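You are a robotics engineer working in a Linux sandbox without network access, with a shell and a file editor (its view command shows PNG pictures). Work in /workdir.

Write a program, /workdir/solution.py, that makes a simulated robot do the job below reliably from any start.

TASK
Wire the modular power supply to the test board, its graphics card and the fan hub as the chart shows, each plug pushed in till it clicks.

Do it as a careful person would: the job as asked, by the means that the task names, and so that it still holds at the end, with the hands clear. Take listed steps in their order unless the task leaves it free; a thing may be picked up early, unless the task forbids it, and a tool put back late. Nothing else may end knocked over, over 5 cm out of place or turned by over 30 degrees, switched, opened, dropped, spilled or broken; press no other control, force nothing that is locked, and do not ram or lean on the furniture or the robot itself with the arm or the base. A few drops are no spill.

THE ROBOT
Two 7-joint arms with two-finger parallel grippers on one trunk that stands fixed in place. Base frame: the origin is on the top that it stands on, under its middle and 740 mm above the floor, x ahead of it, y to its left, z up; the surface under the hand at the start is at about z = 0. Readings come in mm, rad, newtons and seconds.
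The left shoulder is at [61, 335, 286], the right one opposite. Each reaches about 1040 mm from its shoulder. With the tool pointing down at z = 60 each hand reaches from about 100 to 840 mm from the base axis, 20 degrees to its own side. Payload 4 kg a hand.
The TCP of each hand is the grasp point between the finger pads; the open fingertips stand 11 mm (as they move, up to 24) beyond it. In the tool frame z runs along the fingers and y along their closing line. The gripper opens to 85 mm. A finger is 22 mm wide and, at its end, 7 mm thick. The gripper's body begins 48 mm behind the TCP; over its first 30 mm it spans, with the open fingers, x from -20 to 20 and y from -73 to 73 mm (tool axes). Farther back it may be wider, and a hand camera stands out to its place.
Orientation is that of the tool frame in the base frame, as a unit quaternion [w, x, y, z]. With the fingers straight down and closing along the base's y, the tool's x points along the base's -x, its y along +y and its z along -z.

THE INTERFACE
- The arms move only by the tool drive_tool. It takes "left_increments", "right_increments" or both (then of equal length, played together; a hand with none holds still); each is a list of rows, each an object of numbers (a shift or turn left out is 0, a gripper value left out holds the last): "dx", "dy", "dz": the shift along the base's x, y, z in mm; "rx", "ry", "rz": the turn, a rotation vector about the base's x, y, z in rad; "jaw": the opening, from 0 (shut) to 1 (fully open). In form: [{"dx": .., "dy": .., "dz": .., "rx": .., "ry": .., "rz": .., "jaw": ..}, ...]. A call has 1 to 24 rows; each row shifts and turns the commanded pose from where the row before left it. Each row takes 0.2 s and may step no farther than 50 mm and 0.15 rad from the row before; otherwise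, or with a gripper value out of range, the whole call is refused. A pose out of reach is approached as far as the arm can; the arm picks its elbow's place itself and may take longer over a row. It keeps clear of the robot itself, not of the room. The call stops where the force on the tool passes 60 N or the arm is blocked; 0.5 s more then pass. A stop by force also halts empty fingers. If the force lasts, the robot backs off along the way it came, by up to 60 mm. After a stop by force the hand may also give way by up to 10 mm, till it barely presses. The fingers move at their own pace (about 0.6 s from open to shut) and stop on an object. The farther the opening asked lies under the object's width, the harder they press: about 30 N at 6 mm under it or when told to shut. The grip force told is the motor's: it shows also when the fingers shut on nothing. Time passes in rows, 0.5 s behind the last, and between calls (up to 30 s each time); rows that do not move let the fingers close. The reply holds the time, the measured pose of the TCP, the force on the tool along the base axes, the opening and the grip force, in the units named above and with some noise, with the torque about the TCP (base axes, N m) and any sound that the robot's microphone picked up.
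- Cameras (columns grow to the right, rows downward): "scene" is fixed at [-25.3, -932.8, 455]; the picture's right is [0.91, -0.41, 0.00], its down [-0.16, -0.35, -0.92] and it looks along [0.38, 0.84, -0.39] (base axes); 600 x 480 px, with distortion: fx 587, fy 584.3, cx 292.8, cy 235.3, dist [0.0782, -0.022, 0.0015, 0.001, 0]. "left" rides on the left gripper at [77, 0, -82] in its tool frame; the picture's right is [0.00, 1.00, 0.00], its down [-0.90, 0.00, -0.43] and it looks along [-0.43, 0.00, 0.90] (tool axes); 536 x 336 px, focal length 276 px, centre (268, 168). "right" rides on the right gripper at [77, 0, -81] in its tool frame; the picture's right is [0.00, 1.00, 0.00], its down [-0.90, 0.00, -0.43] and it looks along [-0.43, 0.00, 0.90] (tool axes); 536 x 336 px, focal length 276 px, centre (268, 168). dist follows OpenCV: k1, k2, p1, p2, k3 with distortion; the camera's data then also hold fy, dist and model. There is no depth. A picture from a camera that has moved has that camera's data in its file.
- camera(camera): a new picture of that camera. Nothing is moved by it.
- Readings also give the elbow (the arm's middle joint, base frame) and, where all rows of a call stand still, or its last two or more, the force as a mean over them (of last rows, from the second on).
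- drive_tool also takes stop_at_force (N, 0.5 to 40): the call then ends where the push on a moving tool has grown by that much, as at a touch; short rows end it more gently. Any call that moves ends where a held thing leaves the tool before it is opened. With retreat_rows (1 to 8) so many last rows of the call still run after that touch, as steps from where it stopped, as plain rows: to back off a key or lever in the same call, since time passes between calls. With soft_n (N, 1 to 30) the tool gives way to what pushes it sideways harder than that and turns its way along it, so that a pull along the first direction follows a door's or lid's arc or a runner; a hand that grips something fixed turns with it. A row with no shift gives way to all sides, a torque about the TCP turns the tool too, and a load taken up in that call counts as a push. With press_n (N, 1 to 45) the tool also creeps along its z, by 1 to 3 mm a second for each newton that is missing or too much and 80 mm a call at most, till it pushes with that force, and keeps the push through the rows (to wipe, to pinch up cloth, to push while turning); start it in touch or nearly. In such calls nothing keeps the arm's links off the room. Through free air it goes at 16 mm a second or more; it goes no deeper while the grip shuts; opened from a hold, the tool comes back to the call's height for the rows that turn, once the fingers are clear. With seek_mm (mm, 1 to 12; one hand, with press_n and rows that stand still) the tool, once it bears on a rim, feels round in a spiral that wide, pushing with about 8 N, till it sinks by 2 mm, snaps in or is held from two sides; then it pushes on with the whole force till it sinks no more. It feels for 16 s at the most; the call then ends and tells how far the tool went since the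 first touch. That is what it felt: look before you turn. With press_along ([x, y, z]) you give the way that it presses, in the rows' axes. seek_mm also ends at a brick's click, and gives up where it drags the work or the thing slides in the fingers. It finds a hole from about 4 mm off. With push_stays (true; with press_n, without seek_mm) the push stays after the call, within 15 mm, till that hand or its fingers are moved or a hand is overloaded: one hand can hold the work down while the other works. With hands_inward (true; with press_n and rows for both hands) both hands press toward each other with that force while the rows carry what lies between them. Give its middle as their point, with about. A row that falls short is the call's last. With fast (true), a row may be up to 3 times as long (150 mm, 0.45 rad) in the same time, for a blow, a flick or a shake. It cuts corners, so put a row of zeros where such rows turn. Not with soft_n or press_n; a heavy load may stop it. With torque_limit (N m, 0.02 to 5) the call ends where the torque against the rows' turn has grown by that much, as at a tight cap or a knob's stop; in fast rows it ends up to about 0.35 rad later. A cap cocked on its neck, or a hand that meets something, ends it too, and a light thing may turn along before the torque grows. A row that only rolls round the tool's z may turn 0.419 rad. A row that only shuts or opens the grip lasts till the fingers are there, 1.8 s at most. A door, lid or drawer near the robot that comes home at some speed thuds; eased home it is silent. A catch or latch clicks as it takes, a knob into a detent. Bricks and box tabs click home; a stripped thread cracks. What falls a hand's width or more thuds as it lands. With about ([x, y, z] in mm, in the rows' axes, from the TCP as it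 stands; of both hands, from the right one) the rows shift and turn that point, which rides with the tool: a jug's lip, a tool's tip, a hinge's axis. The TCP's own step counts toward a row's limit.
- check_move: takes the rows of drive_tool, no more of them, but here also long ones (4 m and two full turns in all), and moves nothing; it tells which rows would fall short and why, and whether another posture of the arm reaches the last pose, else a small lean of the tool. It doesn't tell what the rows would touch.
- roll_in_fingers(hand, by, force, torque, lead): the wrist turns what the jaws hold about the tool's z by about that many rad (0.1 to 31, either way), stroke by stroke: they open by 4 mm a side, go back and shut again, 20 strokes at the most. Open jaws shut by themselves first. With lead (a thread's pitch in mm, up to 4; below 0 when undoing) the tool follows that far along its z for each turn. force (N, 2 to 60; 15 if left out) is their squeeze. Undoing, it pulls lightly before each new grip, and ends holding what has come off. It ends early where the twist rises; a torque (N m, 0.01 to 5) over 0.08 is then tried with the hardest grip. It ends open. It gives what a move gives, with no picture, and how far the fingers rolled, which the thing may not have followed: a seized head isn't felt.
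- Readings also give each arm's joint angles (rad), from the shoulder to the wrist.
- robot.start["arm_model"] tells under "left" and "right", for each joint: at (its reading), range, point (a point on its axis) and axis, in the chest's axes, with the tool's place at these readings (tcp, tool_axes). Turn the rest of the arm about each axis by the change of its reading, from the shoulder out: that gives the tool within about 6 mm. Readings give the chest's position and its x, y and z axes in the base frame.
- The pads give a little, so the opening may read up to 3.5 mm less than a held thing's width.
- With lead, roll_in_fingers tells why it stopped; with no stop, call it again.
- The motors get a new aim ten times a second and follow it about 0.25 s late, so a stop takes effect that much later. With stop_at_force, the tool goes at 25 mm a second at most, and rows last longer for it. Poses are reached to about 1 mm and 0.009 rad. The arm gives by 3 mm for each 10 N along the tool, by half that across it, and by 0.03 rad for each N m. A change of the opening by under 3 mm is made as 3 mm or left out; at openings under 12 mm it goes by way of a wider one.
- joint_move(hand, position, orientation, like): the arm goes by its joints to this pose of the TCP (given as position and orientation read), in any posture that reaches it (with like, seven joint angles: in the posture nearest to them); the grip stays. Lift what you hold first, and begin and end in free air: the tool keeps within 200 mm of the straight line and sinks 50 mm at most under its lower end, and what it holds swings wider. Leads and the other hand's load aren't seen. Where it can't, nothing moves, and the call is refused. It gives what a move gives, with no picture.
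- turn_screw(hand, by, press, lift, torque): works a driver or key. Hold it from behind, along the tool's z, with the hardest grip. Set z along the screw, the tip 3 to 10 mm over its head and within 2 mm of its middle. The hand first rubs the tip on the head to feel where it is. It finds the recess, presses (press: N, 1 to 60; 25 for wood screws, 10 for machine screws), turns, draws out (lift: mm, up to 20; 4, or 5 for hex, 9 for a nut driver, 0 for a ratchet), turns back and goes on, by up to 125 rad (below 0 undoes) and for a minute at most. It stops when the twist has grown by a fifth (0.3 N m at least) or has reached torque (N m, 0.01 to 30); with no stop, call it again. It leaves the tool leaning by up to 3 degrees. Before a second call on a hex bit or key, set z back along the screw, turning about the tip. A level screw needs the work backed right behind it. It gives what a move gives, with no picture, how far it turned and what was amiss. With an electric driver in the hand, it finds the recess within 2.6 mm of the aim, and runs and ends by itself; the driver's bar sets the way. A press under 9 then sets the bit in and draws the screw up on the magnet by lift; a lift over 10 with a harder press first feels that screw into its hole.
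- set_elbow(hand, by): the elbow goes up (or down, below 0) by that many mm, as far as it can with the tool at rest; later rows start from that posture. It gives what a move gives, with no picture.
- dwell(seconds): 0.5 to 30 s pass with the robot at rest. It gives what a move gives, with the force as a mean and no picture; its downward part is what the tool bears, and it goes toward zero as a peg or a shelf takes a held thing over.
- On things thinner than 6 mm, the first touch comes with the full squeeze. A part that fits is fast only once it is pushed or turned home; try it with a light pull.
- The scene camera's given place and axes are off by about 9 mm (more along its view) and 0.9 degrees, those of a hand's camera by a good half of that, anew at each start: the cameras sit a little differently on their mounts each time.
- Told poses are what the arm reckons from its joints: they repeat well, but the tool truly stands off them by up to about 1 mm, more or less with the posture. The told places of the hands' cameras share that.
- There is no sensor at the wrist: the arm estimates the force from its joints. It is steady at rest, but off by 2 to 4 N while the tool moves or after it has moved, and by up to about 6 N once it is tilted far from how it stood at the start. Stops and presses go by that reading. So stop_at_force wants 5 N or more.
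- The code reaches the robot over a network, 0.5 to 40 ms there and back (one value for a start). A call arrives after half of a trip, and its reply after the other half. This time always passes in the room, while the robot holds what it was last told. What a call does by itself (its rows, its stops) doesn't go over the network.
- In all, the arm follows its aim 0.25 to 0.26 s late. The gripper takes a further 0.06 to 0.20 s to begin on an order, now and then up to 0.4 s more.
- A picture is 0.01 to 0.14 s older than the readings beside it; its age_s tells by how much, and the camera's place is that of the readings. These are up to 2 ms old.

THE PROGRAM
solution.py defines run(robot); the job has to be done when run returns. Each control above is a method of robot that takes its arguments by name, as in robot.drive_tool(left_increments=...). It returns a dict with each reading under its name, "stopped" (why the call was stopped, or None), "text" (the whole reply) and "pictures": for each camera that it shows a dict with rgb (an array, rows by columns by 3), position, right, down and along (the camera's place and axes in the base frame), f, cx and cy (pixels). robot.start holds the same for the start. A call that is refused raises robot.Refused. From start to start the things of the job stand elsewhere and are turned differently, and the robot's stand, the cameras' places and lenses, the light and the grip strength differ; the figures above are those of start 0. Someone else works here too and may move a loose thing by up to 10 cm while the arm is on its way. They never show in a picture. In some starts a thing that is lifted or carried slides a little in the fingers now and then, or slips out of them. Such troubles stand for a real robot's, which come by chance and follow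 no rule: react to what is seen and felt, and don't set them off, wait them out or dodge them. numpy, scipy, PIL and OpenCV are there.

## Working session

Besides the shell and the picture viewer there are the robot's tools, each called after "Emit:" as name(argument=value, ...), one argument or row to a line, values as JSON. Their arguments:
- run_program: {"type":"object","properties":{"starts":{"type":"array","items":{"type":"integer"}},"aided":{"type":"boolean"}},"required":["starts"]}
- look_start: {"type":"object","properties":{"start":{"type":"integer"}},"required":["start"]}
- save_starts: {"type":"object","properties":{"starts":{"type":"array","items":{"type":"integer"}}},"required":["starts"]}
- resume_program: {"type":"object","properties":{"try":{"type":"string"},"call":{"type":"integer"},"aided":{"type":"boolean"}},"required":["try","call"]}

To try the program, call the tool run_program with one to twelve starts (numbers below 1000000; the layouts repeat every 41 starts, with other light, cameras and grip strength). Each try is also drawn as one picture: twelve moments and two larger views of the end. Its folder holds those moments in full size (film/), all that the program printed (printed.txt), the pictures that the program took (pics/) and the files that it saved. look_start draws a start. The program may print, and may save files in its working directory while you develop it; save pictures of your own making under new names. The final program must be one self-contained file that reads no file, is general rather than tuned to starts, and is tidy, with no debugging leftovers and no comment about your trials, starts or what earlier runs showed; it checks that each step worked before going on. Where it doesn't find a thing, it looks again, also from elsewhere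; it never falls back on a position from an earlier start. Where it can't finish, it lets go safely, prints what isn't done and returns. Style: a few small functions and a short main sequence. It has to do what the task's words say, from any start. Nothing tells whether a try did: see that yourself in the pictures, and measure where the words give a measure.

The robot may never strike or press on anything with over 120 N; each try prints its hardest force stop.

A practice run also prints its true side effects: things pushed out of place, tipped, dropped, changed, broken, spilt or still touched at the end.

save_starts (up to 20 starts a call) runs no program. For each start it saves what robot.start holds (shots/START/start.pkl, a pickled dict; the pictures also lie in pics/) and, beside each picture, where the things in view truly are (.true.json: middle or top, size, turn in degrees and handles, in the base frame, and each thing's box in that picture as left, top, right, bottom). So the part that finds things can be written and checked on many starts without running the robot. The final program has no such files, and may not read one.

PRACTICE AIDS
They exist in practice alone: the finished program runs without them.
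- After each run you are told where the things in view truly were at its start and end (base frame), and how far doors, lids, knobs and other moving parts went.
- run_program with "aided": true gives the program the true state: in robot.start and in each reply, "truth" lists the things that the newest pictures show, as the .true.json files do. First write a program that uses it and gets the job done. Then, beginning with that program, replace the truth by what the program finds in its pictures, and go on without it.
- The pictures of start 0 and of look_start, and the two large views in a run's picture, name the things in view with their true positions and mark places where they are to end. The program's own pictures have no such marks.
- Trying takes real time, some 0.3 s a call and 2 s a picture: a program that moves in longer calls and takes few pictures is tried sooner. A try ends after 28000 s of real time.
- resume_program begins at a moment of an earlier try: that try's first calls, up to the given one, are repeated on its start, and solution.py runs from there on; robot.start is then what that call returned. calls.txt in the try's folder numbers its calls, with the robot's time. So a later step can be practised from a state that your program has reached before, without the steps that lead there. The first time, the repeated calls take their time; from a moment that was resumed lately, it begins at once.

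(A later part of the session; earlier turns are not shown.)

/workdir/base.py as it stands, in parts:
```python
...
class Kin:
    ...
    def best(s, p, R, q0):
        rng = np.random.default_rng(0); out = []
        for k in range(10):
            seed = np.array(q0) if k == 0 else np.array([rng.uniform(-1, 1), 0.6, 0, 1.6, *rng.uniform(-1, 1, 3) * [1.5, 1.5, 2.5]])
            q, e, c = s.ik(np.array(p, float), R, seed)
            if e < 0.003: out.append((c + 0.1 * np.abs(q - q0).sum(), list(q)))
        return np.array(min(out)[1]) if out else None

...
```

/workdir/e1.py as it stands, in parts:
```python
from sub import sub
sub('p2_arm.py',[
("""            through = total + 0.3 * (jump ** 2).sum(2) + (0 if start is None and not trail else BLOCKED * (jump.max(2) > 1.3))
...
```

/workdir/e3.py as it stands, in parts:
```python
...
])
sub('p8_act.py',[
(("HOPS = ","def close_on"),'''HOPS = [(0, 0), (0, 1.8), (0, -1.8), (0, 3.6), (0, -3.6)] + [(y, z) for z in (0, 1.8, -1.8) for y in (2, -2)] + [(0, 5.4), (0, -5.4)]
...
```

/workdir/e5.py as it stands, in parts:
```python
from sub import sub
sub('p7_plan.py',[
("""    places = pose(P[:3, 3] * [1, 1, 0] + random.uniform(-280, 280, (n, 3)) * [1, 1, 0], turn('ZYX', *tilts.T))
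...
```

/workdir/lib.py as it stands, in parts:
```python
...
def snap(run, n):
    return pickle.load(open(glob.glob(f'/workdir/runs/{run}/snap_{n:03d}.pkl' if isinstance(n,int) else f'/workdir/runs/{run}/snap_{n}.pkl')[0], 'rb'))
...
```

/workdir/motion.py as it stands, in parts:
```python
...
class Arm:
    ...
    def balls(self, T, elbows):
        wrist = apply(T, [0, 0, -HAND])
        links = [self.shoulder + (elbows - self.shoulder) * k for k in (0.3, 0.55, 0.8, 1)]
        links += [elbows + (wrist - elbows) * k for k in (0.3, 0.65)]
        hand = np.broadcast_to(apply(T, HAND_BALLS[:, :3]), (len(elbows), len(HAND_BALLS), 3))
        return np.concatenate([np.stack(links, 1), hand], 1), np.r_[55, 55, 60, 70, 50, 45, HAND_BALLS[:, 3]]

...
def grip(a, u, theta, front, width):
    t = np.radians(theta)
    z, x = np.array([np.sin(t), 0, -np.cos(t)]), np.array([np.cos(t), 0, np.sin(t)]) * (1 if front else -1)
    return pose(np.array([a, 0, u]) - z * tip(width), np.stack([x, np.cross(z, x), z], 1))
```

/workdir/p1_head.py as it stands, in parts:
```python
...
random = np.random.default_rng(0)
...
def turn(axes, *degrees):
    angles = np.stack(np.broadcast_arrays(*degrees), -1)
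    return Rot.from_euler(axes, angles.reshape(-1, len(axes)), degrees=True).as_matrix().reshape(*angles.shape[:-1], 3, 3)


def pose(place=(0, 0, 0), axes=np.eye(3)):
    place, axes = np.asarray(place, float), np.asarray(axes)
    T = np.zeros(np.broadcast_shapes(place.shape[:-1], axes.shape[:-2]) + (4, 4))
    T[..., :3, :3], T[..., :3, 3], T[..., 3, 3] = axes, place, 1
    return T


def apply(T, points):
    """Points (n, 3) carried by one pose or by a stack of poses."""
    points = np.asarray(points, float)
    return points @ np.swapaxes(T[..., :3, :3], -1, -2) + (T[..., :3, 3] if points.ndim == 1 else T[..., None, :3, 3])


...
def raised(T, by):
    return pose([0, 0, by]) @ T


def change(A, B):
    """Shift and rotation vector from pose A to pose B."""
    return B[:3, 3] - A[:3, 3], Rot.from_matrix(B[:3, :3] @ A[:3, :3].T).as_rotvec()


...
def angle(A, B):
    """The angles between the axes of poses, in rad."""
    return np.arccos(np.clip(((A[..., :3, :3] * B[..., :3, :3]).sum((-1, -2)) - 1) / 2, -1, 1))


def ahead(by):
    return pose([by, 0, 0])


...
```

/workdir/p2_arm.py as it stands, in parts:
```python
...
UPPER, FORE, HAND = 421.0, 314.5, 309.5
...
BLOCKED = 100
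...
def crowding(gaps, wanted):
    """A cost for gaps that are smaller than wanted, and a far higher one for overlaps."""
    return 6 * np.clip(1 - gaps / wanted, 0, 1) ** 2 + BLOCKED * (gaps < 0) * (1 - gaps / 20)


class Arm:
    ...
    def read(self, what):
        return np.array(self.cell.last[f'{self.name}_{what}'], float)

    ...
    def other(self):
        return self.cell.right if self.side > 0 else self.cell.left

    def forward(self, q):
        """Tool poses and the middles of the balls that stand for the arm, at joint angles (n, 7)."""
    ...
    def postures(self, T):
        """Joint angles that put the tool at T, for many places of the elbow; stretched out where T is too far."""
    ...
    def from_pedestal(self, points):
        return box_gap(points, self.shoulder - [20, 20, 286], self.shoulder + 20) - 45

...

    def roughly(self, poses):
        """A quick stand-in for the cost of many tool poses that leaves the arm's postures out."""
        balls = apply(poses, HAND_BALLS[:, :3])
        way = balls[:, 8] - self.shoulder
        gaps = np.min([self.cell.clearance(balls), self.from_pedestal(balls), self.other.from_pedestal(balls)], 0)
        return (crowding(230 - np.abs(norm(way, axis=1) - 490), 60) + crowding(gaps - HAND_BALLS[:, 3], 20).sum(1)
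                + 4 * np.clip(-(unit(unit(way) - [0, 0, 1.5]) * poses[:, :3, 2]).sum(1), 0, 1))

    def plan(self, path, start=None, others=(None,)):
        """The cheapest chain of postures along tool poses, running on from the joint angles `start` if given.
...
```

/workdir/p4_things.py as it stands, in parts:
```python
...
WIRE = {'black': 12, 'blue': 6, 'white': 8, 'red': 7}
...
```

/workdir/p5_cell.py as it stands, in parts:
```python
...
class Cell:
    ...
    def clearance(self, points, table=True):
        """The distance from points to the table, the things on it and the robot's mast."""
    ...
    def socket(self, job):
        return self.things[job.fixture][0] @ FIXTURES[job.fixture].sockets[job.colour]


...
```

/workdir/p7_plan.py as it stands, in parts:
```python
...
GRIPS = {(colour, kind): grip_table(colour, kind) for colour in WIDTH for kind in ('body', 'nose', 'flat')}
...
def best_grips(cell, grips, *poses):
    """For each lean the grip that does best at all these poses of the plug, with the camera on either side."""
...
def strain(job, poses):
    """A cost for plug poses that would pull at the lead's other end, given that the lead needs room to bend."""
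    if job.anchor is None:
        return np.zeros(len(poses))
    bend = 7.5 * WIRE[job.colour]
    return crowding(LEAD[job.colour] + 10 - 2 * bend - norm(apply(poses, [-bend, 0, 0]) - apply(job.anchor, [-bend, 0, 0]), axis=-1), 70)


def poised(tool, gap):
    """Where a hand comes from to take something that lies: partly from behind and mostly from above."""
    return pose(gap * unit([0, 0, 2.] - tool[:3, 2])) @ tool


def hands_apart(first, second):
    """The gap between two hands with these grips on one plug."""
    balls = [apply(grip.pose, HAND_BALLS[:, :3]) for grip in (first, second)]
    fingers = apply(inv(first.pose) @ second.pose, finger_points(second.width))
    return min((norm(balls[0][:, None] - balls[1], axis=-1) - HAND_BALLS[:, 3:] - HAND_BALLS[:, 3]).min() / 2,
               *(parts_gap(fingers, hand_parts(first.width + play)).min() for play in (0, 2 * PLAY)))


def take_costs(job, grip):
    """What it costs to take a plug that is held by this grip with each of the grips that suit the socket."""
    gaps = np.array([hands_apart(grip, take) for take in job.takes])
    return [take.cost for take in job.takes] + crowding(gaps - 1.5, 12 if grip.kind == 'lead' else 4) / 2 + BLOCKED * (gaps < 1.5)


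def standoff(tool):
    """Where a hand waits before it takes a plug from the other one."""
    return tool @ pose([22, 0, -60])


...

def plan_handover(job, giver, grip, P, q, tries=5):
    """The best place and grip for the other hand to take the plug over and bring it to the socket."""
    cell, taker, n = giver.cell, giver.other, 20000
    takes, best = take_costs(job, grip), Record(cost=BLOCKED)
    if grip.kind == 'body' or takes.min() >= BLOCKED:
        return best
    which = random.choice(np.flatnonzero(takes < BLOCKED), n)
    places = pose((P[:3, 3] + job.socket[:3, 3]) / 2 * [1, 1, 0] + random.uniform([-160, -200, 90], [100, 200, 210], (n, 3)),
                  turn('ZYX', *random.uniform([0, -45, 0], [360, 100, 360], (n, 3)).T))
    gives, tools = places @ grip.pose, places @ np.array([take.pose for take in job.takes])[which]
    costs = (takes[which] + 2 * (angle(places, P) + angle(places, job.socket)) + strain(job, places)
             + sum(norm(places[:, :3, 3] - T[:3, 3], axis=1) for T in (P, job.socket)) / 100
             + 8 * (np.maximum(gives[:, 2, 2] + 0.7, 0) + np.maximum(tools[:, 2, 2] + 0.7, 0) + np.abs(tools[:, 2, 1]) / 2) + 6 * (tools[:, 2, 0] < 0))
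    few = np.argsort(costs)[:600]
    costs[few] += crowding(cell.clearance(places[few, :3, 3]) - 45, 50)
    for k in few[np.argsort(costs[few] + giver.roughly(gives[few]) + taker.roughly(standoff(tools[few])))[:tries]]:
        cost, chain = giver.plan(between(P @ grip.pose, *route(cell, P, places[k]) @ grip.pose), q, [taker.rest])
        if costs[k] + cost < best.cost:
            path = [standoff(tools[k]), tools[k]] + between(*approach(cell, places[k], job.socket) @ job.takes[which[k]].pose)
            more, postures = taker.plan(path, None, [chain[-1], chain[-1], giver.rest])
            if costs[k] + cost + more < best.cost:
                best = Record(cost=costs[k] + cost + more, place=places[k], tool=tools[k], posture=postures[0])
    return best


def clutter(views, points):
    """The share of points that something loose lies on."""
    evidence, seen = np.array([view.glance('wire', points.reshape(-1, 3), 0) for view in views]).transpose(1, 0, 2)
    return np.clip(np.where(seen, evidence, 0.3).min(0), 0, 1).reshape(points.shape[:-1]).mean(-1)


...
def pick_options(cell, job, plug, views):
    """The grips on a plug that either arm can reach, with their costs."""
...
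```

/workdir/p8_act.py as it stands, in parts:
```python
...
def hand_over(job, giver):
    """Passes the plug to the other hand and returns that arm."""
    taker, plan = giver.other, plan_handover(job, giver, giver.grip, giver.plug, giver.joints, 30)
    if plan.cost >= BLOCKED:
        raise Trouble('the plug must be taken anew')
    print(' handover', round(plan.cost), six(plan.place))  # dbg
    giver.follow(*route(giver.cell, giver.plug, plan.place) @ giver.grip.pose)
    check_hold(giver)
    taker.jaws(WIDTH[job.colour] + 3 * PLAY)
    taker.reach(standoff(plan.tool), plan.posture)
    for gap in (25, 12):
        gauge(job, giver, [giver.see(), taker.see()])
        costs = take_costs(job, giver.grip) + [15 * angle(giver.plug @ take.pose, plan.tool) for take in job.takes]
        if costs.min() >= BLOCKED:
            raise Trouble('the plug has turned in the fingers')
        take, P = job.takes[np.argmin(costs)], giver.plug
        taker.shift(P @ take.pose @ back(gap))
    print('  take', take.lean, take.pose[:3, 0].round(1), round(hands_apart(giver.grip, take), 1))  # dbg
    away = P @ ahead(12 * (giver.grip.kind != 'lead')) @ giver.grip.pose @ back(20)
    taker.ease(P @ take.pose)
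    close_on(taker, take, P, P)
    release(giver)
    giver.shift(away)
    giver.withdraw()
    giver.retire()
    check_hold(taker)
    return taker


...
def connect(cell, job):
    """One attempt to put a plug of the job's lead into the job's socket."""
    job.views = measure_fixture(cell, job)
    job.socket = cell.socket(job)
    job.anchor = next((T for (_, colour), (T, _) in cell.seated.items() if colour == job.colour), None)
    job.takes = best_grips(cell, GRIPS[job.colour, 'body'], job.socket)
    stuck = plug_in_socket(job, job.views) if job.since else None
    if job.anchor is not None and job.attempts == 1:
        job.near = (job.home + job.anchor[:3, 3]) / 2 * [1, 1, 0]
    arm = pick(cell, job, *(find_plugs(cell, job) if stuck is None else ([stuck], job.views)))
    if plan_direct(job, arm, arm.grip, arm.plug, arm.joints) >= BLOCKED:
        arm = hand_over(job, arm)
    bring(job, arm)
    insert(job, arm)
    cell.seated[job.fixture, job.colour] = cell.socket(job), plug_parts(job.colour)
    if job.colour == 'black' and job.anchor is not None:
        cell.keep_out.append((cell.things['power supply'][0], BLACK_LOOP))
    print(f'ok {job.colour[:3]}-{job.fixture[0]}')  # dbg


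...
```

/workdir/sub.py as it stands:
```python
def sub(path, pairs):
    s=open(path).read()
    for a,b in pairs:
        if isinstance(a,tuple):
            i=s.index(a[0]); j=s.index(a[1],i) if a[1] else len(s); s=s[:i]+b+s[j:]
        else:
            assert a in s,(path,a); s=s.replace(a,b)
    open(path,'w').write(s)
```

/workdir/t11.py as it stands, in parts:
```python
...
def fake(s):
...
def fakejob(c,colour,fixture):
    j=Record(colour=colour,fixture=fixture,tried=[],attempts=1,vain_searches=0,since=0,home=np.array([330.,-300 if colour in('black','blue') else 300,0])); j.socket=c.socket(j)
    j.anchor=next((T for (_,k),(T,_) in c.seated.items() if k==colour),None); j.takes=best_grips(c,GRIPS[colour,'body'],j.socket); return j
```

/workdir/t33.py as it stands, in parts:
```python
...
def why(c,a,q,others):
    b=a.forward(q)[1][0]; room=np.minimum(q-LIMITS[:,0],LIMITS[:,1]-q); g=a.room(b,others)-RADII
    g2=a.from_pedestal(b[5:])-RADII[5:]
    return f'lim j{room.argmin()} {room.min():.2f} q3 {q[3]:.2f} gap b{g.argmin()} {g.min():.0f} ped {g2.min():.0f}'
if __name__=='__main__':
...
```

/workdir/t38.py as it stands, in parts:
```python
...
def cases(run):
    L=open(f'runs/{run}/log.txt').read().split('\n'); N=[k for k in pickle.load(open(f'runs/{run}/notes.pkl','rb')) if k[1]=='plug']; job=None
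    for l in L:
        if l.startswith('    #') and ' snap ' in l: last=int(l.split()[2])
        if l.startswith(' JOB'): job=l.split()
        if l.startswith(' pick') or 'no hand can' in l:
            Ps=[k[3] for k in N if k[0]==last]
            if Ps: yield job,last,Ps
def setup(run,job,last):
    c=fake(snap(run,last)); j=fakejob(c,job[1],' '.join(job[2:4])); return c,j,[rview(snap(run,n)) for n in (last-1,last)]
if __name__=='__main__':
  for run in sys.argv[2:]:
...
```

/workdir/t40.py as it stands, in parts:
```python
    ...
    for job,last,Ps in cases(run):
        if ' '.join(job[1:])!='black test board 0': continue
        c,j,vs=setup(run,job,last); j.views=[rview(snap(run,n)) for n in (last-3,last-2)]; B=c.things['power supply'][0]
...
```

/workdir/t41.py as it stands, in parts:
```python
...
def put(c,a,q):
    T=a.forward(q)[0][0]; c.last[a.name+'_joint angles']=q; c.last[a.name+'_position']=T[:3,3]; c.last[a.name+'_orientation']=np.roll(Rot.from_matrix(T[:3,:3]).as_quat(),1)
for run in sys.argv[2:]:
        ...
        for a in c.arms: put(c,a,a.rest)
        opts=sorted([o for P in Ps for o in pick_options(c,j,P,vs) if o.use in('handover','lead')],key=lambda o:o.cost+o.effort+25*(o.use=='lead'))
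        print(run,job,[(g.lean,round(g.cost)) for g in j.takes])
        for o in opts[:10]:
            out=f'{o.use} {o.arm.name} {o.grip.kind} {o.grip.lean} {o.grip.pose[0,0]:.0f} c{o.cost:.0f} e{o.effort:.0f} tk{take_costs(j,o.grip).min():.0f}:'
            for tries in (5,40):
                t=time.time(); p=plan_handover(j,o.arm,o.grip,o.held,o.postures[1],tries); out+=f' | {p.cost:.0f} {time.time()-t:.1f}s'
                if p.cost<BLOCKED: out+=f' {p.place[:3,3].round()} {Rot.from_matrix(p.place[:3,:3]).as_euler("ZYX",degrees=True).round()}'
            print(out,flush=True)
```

```bash
cd /workdir && cat > t42.py <<'E'
from t38 import *
from t33 import why
def put(c,a,q):
    T=a.forward(q)[0][0]; c.last[a.name+'_joint angles']=q; c.last[a.name+'_position']=T[:3,3]; c.last[a.name+'_orientation']=np.roll(Rot.from_matrix(T[:3,:3]).as_quat(),1)
for run in sys.argv[1:]:
    for job,last,Ps in cases(run):
        if not ' '.join(job[1:]).startswith('black test board 0'): continue
        c,j,vs=setup(run,job,last); H=apply(Ps[0],[-100,0,0]); print(run,H)
        for a in c.arms: put(c,a,a.rest)
        for h in (-90,-75,-60,-45,-30,0,20):
            out=f'{h:4}'
            for d in (90,120,150,180):
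                P=pose([H[0],H[1],5.3],turn('z',h))@ahead(d); best=(999,''); rb=999
                for g in best_grips(c,GRIPS['black','nose'],P):
                    tool=P@g.pose; a=c.right; r=a.roughly(tool[None])[0]; rb=min(rb,r)
                    if r<BLOCKED:
                        e,ch=a.plan([poised(tool,60),tool,raised(tool,80)],None,[a.other.rest]); best=min(best,(round(e),f'l{g.lean} r{r:.0f} '+(why(c,a,ch[0],a.other.rest)[:14] if e>50 else '')))
                out+=f' | {P[:2,3].round()} {best[0]} {best[1]}'
            print(out,flush=True)
E
python3 t42.py 023_start25 023_start12
```

```text
023_start25 [ 137.47 -300.12   11.92]
 -90 | [ 137. -390.] 4 l-60 r0  | [ 137. -420.] 2 l-50 r0  | [ 137. -450.] 2 l-50 r0  | [ 137. -480.] 2 l-50 r0 
 -75 | [ 161. -387.] 2 l-50 r0  | [ 169. -416.] 2 l-50 r0  | [ 176. -445.] 2 l-50 r0  | [ 184. -474.] 2 l-50 r0 
 -60 | [ 182. -378.] 2 l-50 r0  | [ 197. -404.] 2 l-50 r0  | [ 212. -430.] 2 l-50 r0  | [ 227. -456.] 2 l-50 r0 
 -45 | [ 201. -364.] 2 l-50 r0  | [ 222. -385.] 2 l-50 r0  | [ 244. -406.] 2 l-50 r0  | [ 265. -427.] 2 l-50 r0 
 -30 | [ 215. -345.] 5 l-60 r4  | [ 241. -360.] 3 l-50 r0  | [ 267. -375.] 3 l-50 r0  | [ 293. -390.] 3 l-10 r0 
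   0 | [ 227. -300.] 999  | [ 257. -300.] 999  | [ 287. -300.] 999  | [ 317. -300.] 999 
  20 | [ 222. -269.] 999  | [ 250. -259.] 999  | [ 278. -249.] 999  | [ 307. -239.] 999 
023_start12 [ 193.83 -290.93    7.99]
 -90 | [ 194. -381.] 2 l-50 r0  | [ 194. -411.] 2 l-50 r0  | [ 194. -441.] 2 l-50 r0  | [ 194. -471.] 2 l-50 r0 
 -75 | [ 217. -378.] 2 l-50 r0  | [ 225. -407.] 2 l-50 r0  | [ 233. -436.] 2 l-50 r0  | [ 240. -465.] 2 l-50 r0 
 -60 | [ 239. -369.] 2 l-50 r0  | [ 254. -395.] 2 l-50 r0  | [ 269. -421.] 2 l-50 r0  | [ 284. -447.] 2 l-10 r0 
 -45 | [ 257. -355.] 2 l-50 r0  | [ 279. -376.] 2 l-50 r0  | [ 300. -397.] 2 l-50 r0  | [ 321. -418.] 2 l-10 r0 
 -30 | [ 272. -336.] 10 l-10 r8  | [ 298. -351.] 13 l-70 r3  | [ 324. -366.] 4 l-50 r0  | [ 350. -381.] 2 l-10 r0 
   0 | [ 284. -291.] 9 l-10 r9  | [ 314. -291.] 999  | [ 344. -291.] 999  | [ 374. -291.] 999 
  20 | [ 278. -260.] 12 l-10 r14  | [ 307. -250.] 999  | [ 335. -240.] 999  | [ 363. -229.] 999 
```

```bash
cd /workdir && cat > t43.py <<'E'
from t38 import *
import lib
def put(c,a,q):
    T=a.forward(q)[0][0]; c.last[a.name+'_joint angles']=q; c.last[a.name+'_position']=T[:3,3]; c.last[a.name+'_orientation']=np.roll(Rot.from_matrix(T[:3,:3]).as_quat(),1)
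lib.clutter=lambda v,p: np.zeros(p.shape[:-2]); lib.trace=lambda *a: np.zeros((1,3))
run='023_start25'
for job,last,Ps in cases(run):
    if not ' '.join(job[1:]).startswith('black test board 0'): continue
    c,j,vs=setup(run,job,last)
    for a in c.arms: put(c,a,a.rest)
    for xy,h in (((223,-360),-58),((222,-385),-45),((212,-430),-60)):
        P=pose([*xy,5.3],turn('z',h)); print(xy,h)
        opts=sorted([o for o in pick_options(c,j,P,vs) if o.use in('handover',) and o.arm is c.right],key=lambda o:o.cost+o.effort)
        for o in opts[:6]:
            out=f'{o.use} {o.arm.name} {o.grip.kind} {o.grip.lean} {o.grip.pose[0,0]:.0f} c{o.cost:.0f} e{o.effort:.0f} tk{take_costs(j,o.grip).min():.0f}:'
            for tries in (5,5,40):
                t=time.time(); p=plan_handover(j,o.arm,o.grip,o.held,o.postures[1],tries); out+=f' | {p.cost:.0f}'
                if p.cost<BLOCKED: out+=f' {p.place[:3,3].round()} {Rot.from_matrix(p.place[:3,:3]).as_euler("ZYX",degrees=True).round()}'
            print(out,flush=True)
E
python3 t43.py
```

```text
(223, -360) -58
handover right nose -60 -1 c48 e3 tk9: | 100 | 100 | 100
handover right nose -50 -1 c49 e2 tk9: | 100 | 100 | 100
handover right nose -70 -0 c47 e5 tk10: | 100 | 100 | 53 [ 212. -307.  135.] [-89. -15. 167.]
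handover right nose -50 1 c49 e6 tk9: | 100 | 100 | 100
(222, -385) -45
handover right nose -60 -1 c51 e3 tk9: | 100 | 100 | 61 [ 281. -356.  157.] [-66. -14. 113.]
handover right nose -50 -1 c52 e2 tk9: | 100 | 100 | 60 [ 258. -310.  153.] [-103.  -25.  171.]
handover right nose -70 -0 c51 e5 tk10: | 100 | 100 | 100
handover right nose -50 1 c52 e6 tk9: | 100 | 100 | 100
(212, -430) -60
handover right nose -60 -1 c57 e2 tk9: | 100 | 100 | 100
handover right nose -50 -1 c58 e2 tk9: | 100 | 100 | 100
handover right nose -70 -0 c56 e5 tk10: | 100 | 100 | 58 [ 271. -263.  176.] [-74. -18. 132.]
handover right nose -50 1 c58 e6 tk9: | 100 | 100 | 100
```

```bash
cd /workdir && grep -h "^  take" runs/023*/log.txt runs/019*/log.txt | awk '{print $2}' | sort | uniq -c; cat > t44.py <<'E'
from t38 import *
import lib,collections
from t33 import why
def put(c,a,q):
    T=a.forward(q)[0][0]; c.last[a.name+'_joint angles']=q; c.last[a.name+'_position']=T[:3,3]; c.last[a.name+'_orientation']=np.roll(Rot.from_matrix(T[:3,:3]).as_quat(),1)
lib.clutter=lambda v,p: np.zeros(p.shape[:-2]); lib.trace=lambda *a: np.zeros((1,3))
plan0=Arm.plan; REC=[]
def plan(self,path,start=None,others=(None,)):
    cost,chain=plan0(self,path,start,others)
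    if cost>=BLOCKED and REC is not None:
        cs=[self.cost(q[None],others[min(k,len(others)-1)])[0] for k,q in enumerate(chain)]; k=int(np.argmax(cs))
        REC.append(f'{self.name[0]} {k}/{len(path)} '+(why(self.cell,self,chain[k],others[min(k,len(others)-1)]) if cs[k]>=BLOCKED else 'jump'))
    return cost,chain
Arm.plan=plan
if __name__=='__main__':
  run='023_start25'
  for job,last,Ps in cases(run):
    if not ' '.join(job[1:]).startswith('black test board 0'): continue
    c,j,vs=setup(run,job,last)
    for a in c.arms: put(c,a,a.rest)
    P=pose([222,-385,5.3],turn('z',-45))
    o=sorted([o for o in pick_options(c,j,P,vs) if o.use in('handover',) and o.arm is c.right],key=lambda o:o.cost+o.effort)[0]
    REC.clear(); p=plan_handover(j,o.arm,o.grip,o.held,o.postures[1],25); print(p.cost); print('\n'.join(REC))
E
python3 t44.py
```

```text
      1 -20
      1 -30
      1 0
      1 10
      1 100
      1 110
      1 40
      1 50
      2 60
      5 80
      5 90
100
l 6/7 lim j5 0.00 q3 0.57 gap b8 -6 ped 407
l 7/8 lim j5 0.00 q3 0.57 gap b8 -6 ped 407
l 7/8 lim j5 -0.00 q3 0.57 gap b8 -6 ped 407
l 7/8 lim j5 0.00 q3 0.57 gap b8 -6 ped 407
l 7/8 lim j5 -0.01 q3 0.57 gap b8 -6 ped 407
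l 7/8 lim j5 0.00 q3 0.57 gap b8 -6 ped 407
l 7/8 lim j5 -0.52 q3 0.01 gap b7 6 ped 380
l 6/7 lim j5 0.00 q3 0.57 gap b8 -6 ped 407
l 7/8 lim j5 -0.42 q3 0.01 gap b8 -16 ped 406
l 7/8 lim j5 -0.42 q3 0.01 gap b8 -16 ped 406
l 7/8 lim j5 -0.52 q3 0.01 gap b7 6 ped 380
r 3/4 jump
l 6/7 lim j5 -0.42 q3 0.01 gap b8 -16 ped 406
l 7/8 lim j5 -0.42 q3 0.01 gap b8 -16 ped 406
l 7/8 lim j5 0.00 q3 0.57 gap b8 -6 ped 407
l 7/8 lim j5 0.00 q3 0.57 gap b8 -6 ped 407
l 8/9 lim j5 0.00 q3 0.57 gap b8 -6 ped 407
l 7/8 lim j5 -0.42 q3 0.01 gap b7 -16 ped 406
l 7/8 lim j5 -0.52 q3 0.01 gap b7 6 ped 380
l 7/8 lim j5 -0.01 q3 0.57 gap b8 -6 ped 407
r 2/4 lim j0 0.09 q3 1.74 gap b14 -32 ped 154
r 3/5 lim j5 0.07 q3 1.37 gap b14 -61 ped 205
r 3/6 lim j0 0.23 q3 1.68 gap b14 -10 ped 148
l 7/8 lim j5 -0.42 q3 0.01 gap b8 -16 ped 406
l 6/7 lim j5 -0.42 q3 0.01 gap b8 -16 ped 406
```

```bash
cd /workdir && python3 - <<'E'
from sub import sub
sub('p7_plan.py',[
(("def take_costs","def standoff"),'''def socket_grips(cell, job):
    """The grips that suit the job's socket, each with the effort that it takes either arm to bring it there."""
    takes = best_grips(cell, GRIPS[job.colour, 'body'], job.socket)
    for take in takes:
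        take.efforts = {arm: arm.plan([job.socket @ ahead(x) @ take.pose for x in (-32, 0)], None, [arm.other.rest])[0] for arm in cell.arms}
    return takes


def take_costs(job, taker, grip):
    """What it costs an arm to take a plug that is held by this grip with each of the grips that suit the socket."""
    gaps = np.array([hands_apart(grip, take) for take in job.takes])
    costs = [take.cost + take.efforts[taker] / (1 + (take.efforts[taker] < BLOCKED)) for take in job.takes]
    return costs + crowding(gaps - 1.5, 12 if grip.kind == 'lead' else 4) / 2 + BLOCKED * (gaps < 1.5)


'''),
("take_costs(job, grip), Record","take_costs(job, taker, grip), Record"),
])
sub('p8_act.py',[("take_costs(job, giver.grip)","take_costs(job, taker, giver.grip)"),("job.takes = best_grips(cell, GRIPS[job.colour, 'body'], job.socket)","job.takes = socket_grips(cell, job)")])
E
sed -i "s/j.takes=best_grips(c,GRIPS\[colour,'body'\],j.socket)/j.takes=socket_grips(c,j)/" t11.py; sed -i 's/take_costs(j,o.grip)/take_costs(j,o.arm.other,o.grip)/' t41.py t43.py; python3 t43.py; python3 t44.py
```

```text
(223, -360) -58
handover right nose -60 -1 c48 e3 tk12: | 60 [ 206. -310.  134.] [-63.  -9. 128.] | 59 [ 186. -386.  143.] [-102.  -34. -179.] | 100
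handover right nose -50 -1 c49 e2 tk12: | 62 [ 197. -316.   95.] [-83.  46. -11.] | 100 | 100
handover right nose -70 -0 c47 e5 tk12: | 67 [ 286. -304.  153.] [-44. -20. 117.] | 56 [ 196. -392.  141.] [-86. -13. 174.] | 100
handover right nose -50 1 c49 e6 tk12: | 100 | 55 [ 242. -344.  105.] [-88.  37.   5.] | 100
(222, -385) -45
handover right nose -60 -1 c51 e3 tk12: | 63 [ 223. -321.  160.] [-61. -11. 132.] | 100 | 54 [ 201. -328.  137.] [ -95.  -19. -179.]
handover right nose -50 -1 c52 e2 tk12: | 100 | 100 | 64 [ 237. -371.  153.] [-77. -24. 127.]
handover right nose -70 -0 c51 e5 tk12: | 62 [ 262. -294.  137.] [-110.  -28.  180.] | 57 [ 211. -324.  130.] [-59.  -4. 114.] | 100
handover right nose -50 1 c52 e6 tk12: | 61 [ 230. -361.  101.] [-66.  19.  63.] | 100 | 61 [ 239. -242.  128.] [-120.  -11. -109.]
(212, -430) -60
handover right nose -60 -1 c57 e2 tk12: | 52 [ 202. -376.  148.] [-101.  -23.  175.] | 56 [ 239. -319.  161.] [-89. -24. 160.] | 58 [ 217. -386.  159.] [-68. -15. 123.]
handover right nose -50 -1 c58 e2 tk12: | 100 | 66 [ 245. -371.  137.] [-79. -28. 166.] | 100
handover right nose -70 -0 c56 e5 tk12: | 54 [ 224. -343.  129.] [-85. -15. 138.] | 60 [ 240. -354.  158.] [-80. -32. 158.] | 58 [ 228. -366.  137.] [-119.  -29. -172.]
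handover right nose -50 1 c58 e6 tk12: | 52 [ 216. -350.  104.] [-87.  35.  13.] | 59 [ 255. -297.  116.] [-75.  31.  22.] | 100
58.73303882558032
r 5/6 lim j4 -0.01 q3 1.90 gap b15 56 ped 94
r 2/6 lim j3 -0.21 q3 2.74 gap b9 109 ped -37
l 1/9 lim j3 0.51 q3 2.02 gap b8 -10 ped 234
l 1/8 lim j3 0.66 q3 1.87 gap b7 -23 ped 292
r 4/6 lim j4 0.30 q3 2.15 gap b15 56 ped 12
r 4/5 lim j4 0.02 q3 1.55 gap b14 6 ped 161
r 2/6 lim j3 -0.32 q3 2.85 gap b9 108 ped -55
r 4/5 jump
l 1/8 lim j3 0.53 q3 2.00 gap b8 -5 ped 249
r 4/5 lim j4 0.19 q3 2.04 gap b7 55 ped 9
r 5/6 lim j4 0.02 q3 1.96 gap b15 14 ped 6
r 5/6 lim j3 -0.01 q3 2.54 gap b17 34 ped 56
r 5/6 lim j4 0.13 q3 2.13 gap b14 -19 ped 16
r 3/4 lim j3 0.11 q3 2.42 gap b10 110 ped -22
l 2/9 lim j3 0.00 q3 2.53 gap b13 25 ped 92
l 3/8 lim j3 0.45 q3 2.08 gap b14 -48 ped 252
r 4/5 lim j4 0.22 q3 2.13 gap b14 44 ped -3
r 5/6 jump
r 4/5 lim j4 0.16 q3 2.18 gap b8 -9 ped 75
r 4/5 jump
l 0/8 lim j5 0.38 q3 1.91 gap b8 -15 ped 259
l 1/8 lim j0 0.64 q3 1.62 gap b7 -53 ped 340
l 1/8 lim j5 -0.36 q3 2.32 gap b14 -28 ped 130
```

```bash
cd /workdir && python3 - <<'E'
from sub import sub
sub('p7_plan.py',[
(("def plan_handover","    few = np.argsort"),'''def plan_handover(job, giver, grip, P, q, tries=20):
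    """The best place and grip for the other hand to take the plug over and bring it to the socket."""
    cell, taker, n = giver.cell, giver.other, 20000
    takes, best = take_costs(job, taker, grip), Record(cost=BLOCKED)
    if grip.kind == 'body' or takes.min() >= BLOCKED:
        return best
    which = random.choice(np.flatnonzero(takes < BLOCKED), n)
    twists = Rot.from_rotvec(random.normal(size=(n, 3)) * random.uniform(0.3, 1.3, (n, 1))) * Rot.from_rotvec(random.random((n, 1)) * change(P, job.socket)[1])
    places = pose((P[:3, 3] + job.socket[:3, 3]) / 2 * [1, 1, 0] + random.uniform([-160, -200, 90], [120, 200, 220], (n, 3)), twists.as_matrix() @ P[:3, :3])
    gives, tools = places @ grip.pose, places @ np.array([take.pose for take in job.takes])[which]
    costs = (takes[which] + (WIRE[job.colour] / 5.5) ** 2 * (angle(places, P) + angle(places, job.socket) - angle(P, job.socket)) + strain(job, places)
             + sum(norm(places[:, :3, 3] - T[:3, 3], axis=1) for T in (P, job.socket)) / 100 + 4 * angle(P, job.socket) / 2
             + 8 * (np.maximum(gives[:, 2, 2] + 0.7, 0) + np.maximum(tools[:, 2, 2] + 0.7, 0) + np.abs(tools[:, 2, 1]) / 2) + 6 * (tools[:, 2, 0] < 0))
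'''),
("few = np.argsort(costs)[:600]","few = np.argsort(costs)[:1500]"),
(" + 4 * angle(P, job.socket) / 2"," + 2 * angle(P, job.socket)"),
])
sub('p2_arm.py',[("gaps = np.min([self.cell.clearance(balls), self.from_pedestal(balls), self.other.from_pedestal(balls)], 0)\n        return (crowding(230","gaps = np.min([self.cell.clearance(balls), self.from_pedestal(balls) - 20, self.other.from_pedestal(balls)], 0)\n        return (crowding(230")])
sub('p8_act.py',[("giver.plug, giver.joints, 30)","giver.plug, giver.joints, 150)")])
E
sed -i 's/for tries in (5,5,40)/for tries in (20,20,150)/' t43.py; time python3 t43.py; python3 t44.py
```

```text
(223, -360) -58
handover right nose -60 -1 c48 e3 tk12: | 66 [ 238. -276.  102.] [-109.   36.  -18.] | 60 [ 218. -335.  106.] [-84.  32.  41.] | 65 [ 292. -284.  137.] [-74.  22.  49.]
handover right nose -50 -1 c49 e2 tk12: | 54 [ 186. -377.  107.] [-98.  35.   9.] | 57 [ 208. -354.   96.] [-75.  32.  54.] | 55 [ 227. -258.  137.] [-92.  32.   3.]
handover right nose -70 -0 c47 e5 tk12: | 63 [ 215. -315.  143.] [-87.  25.   8.] | 64 [ 236. -295.  139.] [-69.   8.  75.] | 70 [ 209. -351.  123.] [-66.  22.  59.]
handover right nose -50 1 c49 e6 tk12: | 58 [ 177. -387.   93.] [-106.   34.   -4.] | 68 [ 231. -309.  120.] [-82.  39.  48.] | 61 [ 247. -357.  117.] [-76.  28.  20.]
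(222, -385) -45
handover right nose -60 -1 c51 e3 tk12: | 100 | 62 [ 198. -360.  130.] [-70.  -2. 114.] | 68 [ 272. -285.  127.] [-58.  12.  77.]
handover right nose -50 -1 c52 e2 tk12: | 57 [ 201. -339.  121.] [-96.  37. -16.] | 57 [ 207. -319.  115.] [-91.  40. -12.] | 100
handover right nose -70 -0 c51 e5 tk12: | 66 [ 241. -336.  128.] [-84.  31.   6.] | 100 | 67 [ 268. -258.  134.] [-70.  14.  64.]
handover right nose -50 1 c52 e6 tk12: | 57 [ 241. -264.  110.] [-92.  41.  18.] | 100 | 58 [ 232. -276.  114.] [-102.   46.   -7.]
(212, -430) -60
handover right nose -60 -1 c57 e2 tk12: | 76 [ 312. -286.  134.] [-53.  14.  57.] | 63 [ 166. -390.  104.] [-109.   31.  -10.] | 100
handover right nose -50 -1 c58 e2 tk12: | 56 [ 209. -363.  100.] [-76.  38.  32.] | 61 [ 234. -349.  124.] [-66.  13.  80.] | 65 [ 208. -308.   99.] [-72.  44.  32.]
handover right nose -70 -0 c56 e5 tk12: | 64 [ 263. -343.  131.] [-52.   3. 108.] | 77 [ 195. -305.  198.] [-54. -15. 104.] | 71 [ 271. -325.  157.] [-61. -24. 121.]
handover right nose -50 1 c58 e6 tk12: | 56 [ 240. -362.  104.] [-88.  39.  11.] | 61 [ 210. -365.  106.] [-94.  39.  -7.] | 61 [ 257. -349.  102.] [-82.  34.  19.]
68.0016024707806
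l 2/7 lim j3 0.20 q3 2.33 gap b14 -61 ped 177
l 2/7 lim j3 0.11 q3 2.42 gap b13 -35 ped 147
l 2/7 lim j3 0.45 q3 2.08 gap b13 -30 ped 249
l 1/6 lim j3 0.53 q3 2.00 gap b13 -5 ped 258
l 4/9 lim j3 0.50 q3 2.03 gap b14 -21 ped 260
l 1/7 lim j3 0.32 q3 2.21 gap b14 -12 ped 187
r 2/3 lim j4 0.18 q3 2.02 gap b14 -3 ped 43
l 1/8 lim j5 0.30 q3 1.51 gap b14 -10 ped 349
l 0/6 lim j6 0.14 q3 2.13 gap b15 -2 ped 220
l 2/7 lim j3 0.24 q3 2.29 gap b14 -56 ped 169
l 1/6 lim j3 0.47 q3 2.06 gap b14 -17 ped 229
r 2/3 lim j4 0.12 q3 1.64 gap b14 -3 ped 131
r 2/3 lim j4 0.04 q3 1.66 gap b10 19 ped 157
r 2/3 lim j3 0.28 q3 2.25 gap b9 60 ped 12
r 2/3 lim j4 0.22 q3 2.15 gap b14 79 ped 15
l 1/7 lim j5 0.47 q3 1.87 gap b14 -30 ped 269
r 3/4 lim j4 0.09 q3 1.80 gap b14 -11 ped 83
l 2/7 lim j5 0.17 q3 2.33 gap b14 -34 ped 152
r 2/3 lim j4 0.14 q3 1.62 gap b14 -16 ped 142
r 3/4 lim j4 0.02 q3 1.92 gap b8 40 ped 126
l 2/7 lim j3 0.42 q3 2.11 gap b13 -41 ped 229
r 4/7 lim j1 -0.04 q3 2.05 gap b14 -159 ped -70
r 3/4 lim j4 0.14 q3 1.69 gap b8 -18 ped 133
real	1m24.045s
user	1m22.906s
sys	0m0.550s
```

```bash
cd /workdir && cat > t45.py <<'E'
from t44 import *
import inspect
src=open('p7_plan.py').read(); src=src[src.index('def plan_handover'):src.index('def clutter')]
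src=src.replace("            if costs[k] + cost + more < best.cost:","            R.append((round(costs[k]),round(cost),round(more),job.takes[which[k]].lean))\n            if costs[k] + cost + more < best.cost:").replace("        if costs[k] + cost < best.cost:","        if cost>=BLOCKED: R.append((round(costs[k]),'G'))\n        if cost<BLOCKED:")
lib.R=R=[]; exec(src,lib.__dict__)
run='023_start25'
for job,last,Ps in cases(run):
    if not ' '.join(job[1:]).startswith('black test board 0'): continue
    c,j,vs=setup(run,job,last)
    for a in c.arms: put(c,a,a.rest)
    print([(t.lean,round(t.cost),round(t.efforts[c.left])) for t in j.takes])
    P=pose([222,-385,5.3],turn('z',-45))
    o=sorted([o for o in pick_options(c,j,P,vs) if o.use in('handover',) and o.arm is c.right],key=lambda o:o.cost+o.effort)[1]
    for rep in range(2):
        R.clear(); p=lib.plan_handover(j,o.arm,o.grip,o.held,o.postures[1],60); print(p.cost,str(R).replace(' ',''))
E
python3 t45.py
```

```text
[(50, 9, 14), (50, 16, 10), (130, 16, 9), (130, 9, 13), (40, 10, 364), (40, 17, 357), (140, 17, 15), (140, 10, 171), (20, 17, 998), (20, 10, 655), (160, 10, 892), (160, 17, 1662), (30, 17, 1075), (30, 17, 827), (60, 11, 8), (60, 18, 4), (120, 18, 4), (120, 11, 3), (150, 18, 438), (150, 18, 751)]
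54.277432736204915 [(41,2,931,120),(42,5,7,120),(46,3,8,120),(45,5,1290,120),(48,2,651,120),(45,6,1338,120),(46,4,261,120),(48,4,10,120),(48,7,5,120),(44,10,1049,120),(48,7,1199,130),(48,12,1049,120),(51,7,138,130),(47,5,194,120),(43,7,955,120),(50,'G'),(50,5,897,130),(45,3,248,120),(43,2,1700,130),(39,3,505,120),(41,'G'),(44,'G'),(178,4,16,120),(46,'G'),(48,'G'),(47,'G'),(49,2,825,120),(49,4,1903,130),(43,'G'),(42,2,2042,130),(45,'G'),(48,'G'),(42,'G'),(43,2,1453,120),(43,'G'),(259,3,137,120),(43,3,245,120),(47,'G'),(45,2,880,120),(44,8,884,130),(186,'G'),(41,2,1157,120),(43,'G'),(47,'G'),(45,3,835,120),(43,'G'),(48,'G'),(46,3,619,130),(45,3,669,120),(251,7,923,120),(207,4,817,130),(50,5,2456,130),(49,'G'),(47,'G'),(49,'G'),(47,'G'),(43,2,1427,120),(43,3,1272,120),(49,'G'),(50,4,1622,140)]
56.79363472046923 [(38,1,1494,120),(44,3,10,120),(44,2,932,120),(45,2,1450,120),(46,6,6,120),(49,'G'),(49,5,28,120),(46,2,1082,120),(47,5,125,120),(49,3,196,130),(50,5,1696,130),(43,4,662,120),(160,4,350,120),(45,2,899,130),(42,'G'),(49,'G'),(48,9,682,130),(44,2,1176,120),(47,7,167,120),(44,'G'),(43,6,372,120),(44,3,118,120),(209,8,324,130),(43,2,1894,120),(50,'G'),(49,'G'),(49,3,243,120),(49,'G'),(48,'G'),(46,4,441,120),(172,7,153,130),(49,'G'),(291,10,305,120),(46,8,270,120),(51,4,543,120),(42,'G'),(50,6,1204,130),(45,2,2451,120),(47,5,905,120),(42,4,1186,120),(44,7,423,120),(49,'G'),(48,'G'),(50,3,876,130),(44,'G'),(47,'G'),(51,'G'),(47,4,334,120),(40,2,1191,120),(48,'G'),(47,3,253,120),(49,'G'),(46,2,2426,130),(46,'G'),(49,3,2588,120),(283,'G'),(43,'G'),(46,'G'),(42,1,1279,120),(284,'G')]
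```

```bash
cd /workdir && python3 - <<'E'
from sub import sub
sub('p7_plan.py',[
("cell, taker, n = giver.cell, giver.other, 20000","cell, taker, n = giver.cell, giver.other, 30000"),
("""    few = np.argsort(costs)[:1500]
""","""    wrists = [apply(T, [0, 0, -HAND]) for T in (gives, tools)]
    costs += crowding((wrists[1] - wrists[0])[:, 1] * taker.side, 250) + sum(arm.stretch(wrist) for arm, wrist in zip((giver, taker), wrists))
    few = np.argsort(costs)[:3000]
"""),
])
sub('p2_arm.py',[
('''    def roughly(self, poses):''','''    def stretch(self, wrists):
        """A cost for places of the wrist that are too near the shoulder or too far from it."""
        return crowding(230 - np.abs(norm(wrists - self.shoulder, axis=-1) - 490), 60)

    def roughly(self, poses):'''),
("return (crowding(230 - np.abs(norm(way, axis=1) - 490), 60) + crowding","return (self.stretch(balls[:, 8]) + crowding"),
])
E
python3 t45.py; python3 t44.py
```

```text
[(50, 9, 14), (50, 16, 10), (130, 16, 9), (130, 9, 13), (40, 10, 364), (40, 17, 357), (140, 17, 15), (140, 10, 171), (20, 17, 998), (20, 10, 655), (160, 10, 892), (160, 17, 1662), (30, 17, 1075), (30, 17, 827), (60, 11, 8), (60, 18, 4), (120, 18, 4), (120, 11, 3), (150, 18, 438), (150, 18, 751)]
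63.089563935893125 [(42,4,426,120),(46,2,889,120),(44,4,410,120),(43,4,1624,120),(49,2,12,120),(50,2,1265,130),(50,4,17,120),(51,4,28,130),(51,'G'),(53,5,15,130),(48,2,1599,120),(54,2,1955,140),(55,'G'),(56,5,152,140),(53,5,14,120),(52,3,1489,120),(56,'G'),(52,9,1352,140),(57,9,140,130),(50,8,1434,130),(52,7,753,120),(44,11,271,120),(47,11,955,120),(55,7,25,140),(56,4,231,130),(56,'G'),(60,'G'),(57,'G'),(61,3,1977,140),(43,3,31,120),(66,'G'),(67,'G'),(64,4,17,140),(54,8,387,130),(68,'G'),(71,'G'),(64,5,585,120),(71,3,253,140),(71,9,17,140),(67,'G'),(69,'G'),(47,'G'),(50,'G'),(47,'G'),(51,5,114,120),(50,3,1475,120),(47,2,825,130),(45,'G'),(50,3,686,130),(48,'G'),(52,5,1659,130),(48,3,472,130),(45,2,508,120),(43,'G'),(46,3,159,120),(47,3,122,120),(66,'G'),(47,5,979,130),(44,3,128,120),(45,2,430,120)]
61.10573374852832 [(43,2,18,120),(43,3,1472,120),(40,4,377,120),(45,5,1366,120),(42,2,369,120),(47,2,312,120),(42,7,1304,120),(45,4,12,120),(44,5,1207,120),(48,9,1051,120),(47,8,194,120),(54,5,128,130),(54,4,229,130),(47,4,1457,130),(50,3,799,120),(55,6,17,130),(50,4,157,130),(55,4,26,140),(50,8,1967,120),(55,'G'),(53,8,15,130),(44,2,1347,120),(57,'G'),(56,6,15,120),(62,3,1499,120),(64,'G'),(49,5,1105,120),(65,'G'),(69,'G'),(66,'G'),(151,3,16,130),(155,3,300,140),(151,5,444,120),(47,4,136,120),(157,5,790,130),(45,2,1857,130),(45,3,742,130),(43,2,1314,120),(47,3,292,120),(158,4,186,140),(44,'G'),(176,3,285,130),(59,6,294,140),(63,7,128,130),(173,10,670,140),(62,'G'),(67,'G'),(53,6,1055,130),(44,9,344,120),(50,'G'),(52,'G'),(61,'G'),(53,3,507,140),(49,5,491,120),(66,'G'),(54,5,168,130),(46,'G'),(46,3,1468,120),(47,8,1394,120),(70,'G')]
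65.25245004841246
l 2/7 lim j3 0.29 q3 2.24 gap b14 -74 ped 200
l 2/7 lim j3 0.25 q3 2.28 gap b14 -65 ped 180
r 3/4 lim j4 -0.08 q3 2.12 gap b7 106 ped 72
l 1/9 lim j6 0.48 q3 1.68 gap b9 -37 ped 307
l 2/8 lim j3 0.30 q3 2.23 gap b13 -60 ped 180
l 2/9 jump
l 2/7 lim j3 0.29 q3 2.24 gap b14 -65 ped 176
r 4/6 jump
r 3/4 lim j4 -0.03 q3 1.36 gap b14 7 ped 206
r 5/6 lim j4 0.03 q3 1.55 gap b15 49 ped 170
r 5/6 jump
l 2/7 lim j3 0.27 q3 2.26 gap b13 -62 ped 197
r 2/6 jump
l 1/8 lim j1 0.65 q3 1.38 gap b7 -18 ped 366
r 4/5 lim j4 0.01 q3 1.68 gap b10 53 ped 159
r 4/5 lim j4 -0.00 q3 1.70 gap b10 61 ped 148
```

```bash
cd /workdir && sed -i "s/return f'lim j{room.argmin()} {room.min():.2f} q3 {q\[3\]:.2f} gap b{g.argmin()} {g.min():.0f} ped {g2.min():.0f}'/return f'lim j{room.argmin()} {room.min():.2f} q3 {q[3]:.2f} gap b{g.argmin()} {g.min():.0f} ped {g2.min():.0f} at {b[g.argmin()].round()} clr {c.clearance(b[g.argmin()]):.0f}'/" t33.py && python3 t44.py | head -12; python3 - <<'E'
from t38 import *
c=fake(snap('023_start25',30)); print(c.right.rest, c.right.forward(c.right.rest)[1].round()); print(c.left.forward(c.left.rest)[1].round()[0,:6])
E
```

```text
65.25245004841246
l 2/7 lim j3 0.29 q3 2.24 gap b14 -74 ped 200 at [ 31.  10. 196.] clr -19
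l 2/7 lim j3 0.25 q3 2.28 gap b14 -65 ped 180 at [  0.  33. 179.] clr -10
r 3/4 lim j4 -0.08 q3 2.12 gap b7 106 ped 72 at [ 251. -324.  204.] clr 126
l 1/9 lim j6 0.48 q3 1.68 gap b9 -37 ped 307 at [  99. -294.  146.] clr 128
l 2/8 lim j3 0.30 q3 2.23 gap b13 -60 ped 180 at [ 43. -26. 142.] clr -14
l 2/9 jump
l 2/7 lim j3 0.29 q3 2.24 gap b14 -65 ped 176 at [ 26.  35. 136.] clr -10
r 4/6 jump
r 3/4 lim j4 -0.03 q3 1.36 gap b14 7 ped 206 at [ 525. -583.   62.] clr 62
r 5/6 lim j4 0.03 q3 1.55 gap b15 49 ped 170 at [ 377. -438.   69.] clr 69
r 5/6 jump
[ 0.95 -0.49  1.12  1.62 -2.7  -1.73  0.19] [[[  26. -378.  398.]
  [  -3. -418.  491.]
  [ -32. -458.  584.]
  [ -54. -490.  658.]
  [  37. -508.  674.]
  [ 143. -529.  692.]
  [ 250. -550.  470.]
  [ 250. -502.  466.]
  [ 250. -598.  466.]
  [ 250. -518.  434.]
  [ 250. -582.  434.]
  [ 250. -550.  510.]
  [ 250. -550.  560.]
  [ 250. -550.  630.]
  [ 250. -550.  710.]
  [ 167. -550.  494.]
  [ 195. -525.  560.]
  [ 195. -575.  560.]]]
[[ 73. 269. 396.]
 [ 84. 219. 488.]
 [ 95. 168. 579.]
 [103. 128. 653.]
 [147. 209. 670.]
 [199. 305. 690.]]
```

```bash
cd /workdir && sed -i 's/for tries in (20,20,150)/for tries in (20,150)/' t43.py; (time python3 t43.py | cut -c1-160) > o43.txt 2>&1 & cd /workdir; python3 t40.py 023_start25 023_start12; wait; cat o43.txt
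```

```text
023_start25 pick table left 0 98
  lay [ 233. -356.    7.    0.    0.  -36.] rel [-128. -114.    7.    0.    0.  -36.] [0.07] 3.109509419159879
    -10 table left body 0 103
    0 handover right nose -50 107
    15 handover right nose -60 118
  lay [ 229. -368.    7.    0.    0.  -49.] rel [-133. -126.    7.    0.    0.  -49.] [0.01] 3.6453465939441445
    -10 table left body 0 103
    0 table left body 0 105
    15 handover right nose -50 110
023_start12 pick table left 0 98
  lay [ 250. -183.    7.    0.    0.   65.] rel [-162.   61.    7.    0.    0.   65.] [0.] 1.5691196563736738
    -10 handover right nose -10 72
    0 handover right nose -10 74
    15 handover right nose -10 80
  lay [ 253. -241.    7.    0.    0.   42.] rel [-159.    3.    7.    0.    0.   43.] [0.25] 1.4201107122276335
    -10 handover right nose -10 82
    0 handover right nose -10 83
    15 handover right nose -10 78
(223, -360) -58
handover right nose -60 -1 c48 e3 tk12: | 62 [ 223. -305.  133.] [-78.  37.  21.] | 63 [ 199. -378.  109.] [-73.  24.  52.]
handover right nose -50 -1 c49 e2 tk12: | 59 [ 255. -275.  141.] [-80.  23.  33.] | 56 [ 250. -297.  118.] [-81.  33.  14.]
handover right nose -70 -0 c47 e5 tk12: | 62 [ 242. -309.  155.] [-63. -10. 128.] | 70 [ 225. -409.  160.] [-70. -25. 138.]
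handover right nose -50 1 c49 e6 tk12: | 59 [ 228. -234.  127.] [-98.  29. -11.] | 60 [ 208. -323.  129.] [-64.  36.  60.]
(222, -385) -45
handover right nose -60 -1 c51 e3 tk12: | 65 [ 228. -310.   99.] [-69.  24.  55.] | 60 [ 206. -340.  139.] [-80.  21.  43.]
handover right nose -50 -1 c52 e2 tk12: | 56 [ 235. -260.  125.] [-84.  40.  21.] | 57 [ 233. -362.   98.] [-72.  34.  38.]
handover right nose -70 -0 c51 e5 tk12: | 64 [ 239. -330.  138.] [-67.  14.  69.] | 68 [ 227. -366.  166.] [-64.  -0.  90.]
handover right nose -50 1 c52 e6 tk12: | 66 [ 249. -244.  109.] [-108.   32.  -17.] | 58 [ 223. -288.  117.] [-106.   32.  -35.]
(212, -430) -60
handover right nose -60 -1 c57 e2 tk12: | 58 [ 210. -338.  101.] [-99.  38.  -2.] | 57 [ 229. -313.  131.] [-97.  29.  -4.]
handover right nose -50 -1 c58 e2 tk12: | 57 [ 193. -368.  105.] [-81.  39.  21.] | 55 [ 213. -326.  120.] [-78.  41.  14.]
handover right nose -70 -0 c56 e5 tk12: | 66 [ 230. -345.  151.] [-68.  12.  75.] | 68 [ 301. -304.  195.] [-62. -20. 101.]
handover right nose -50 1 c58 e6 tk12: | 55 [ 233. -308.  132.] [-85.  38.   0.] | 63 [ 194. -330.  134.] [-128.   16.  -79.]

real	1m7.532s
user	1m6.421s
sys	0m0.488s
```

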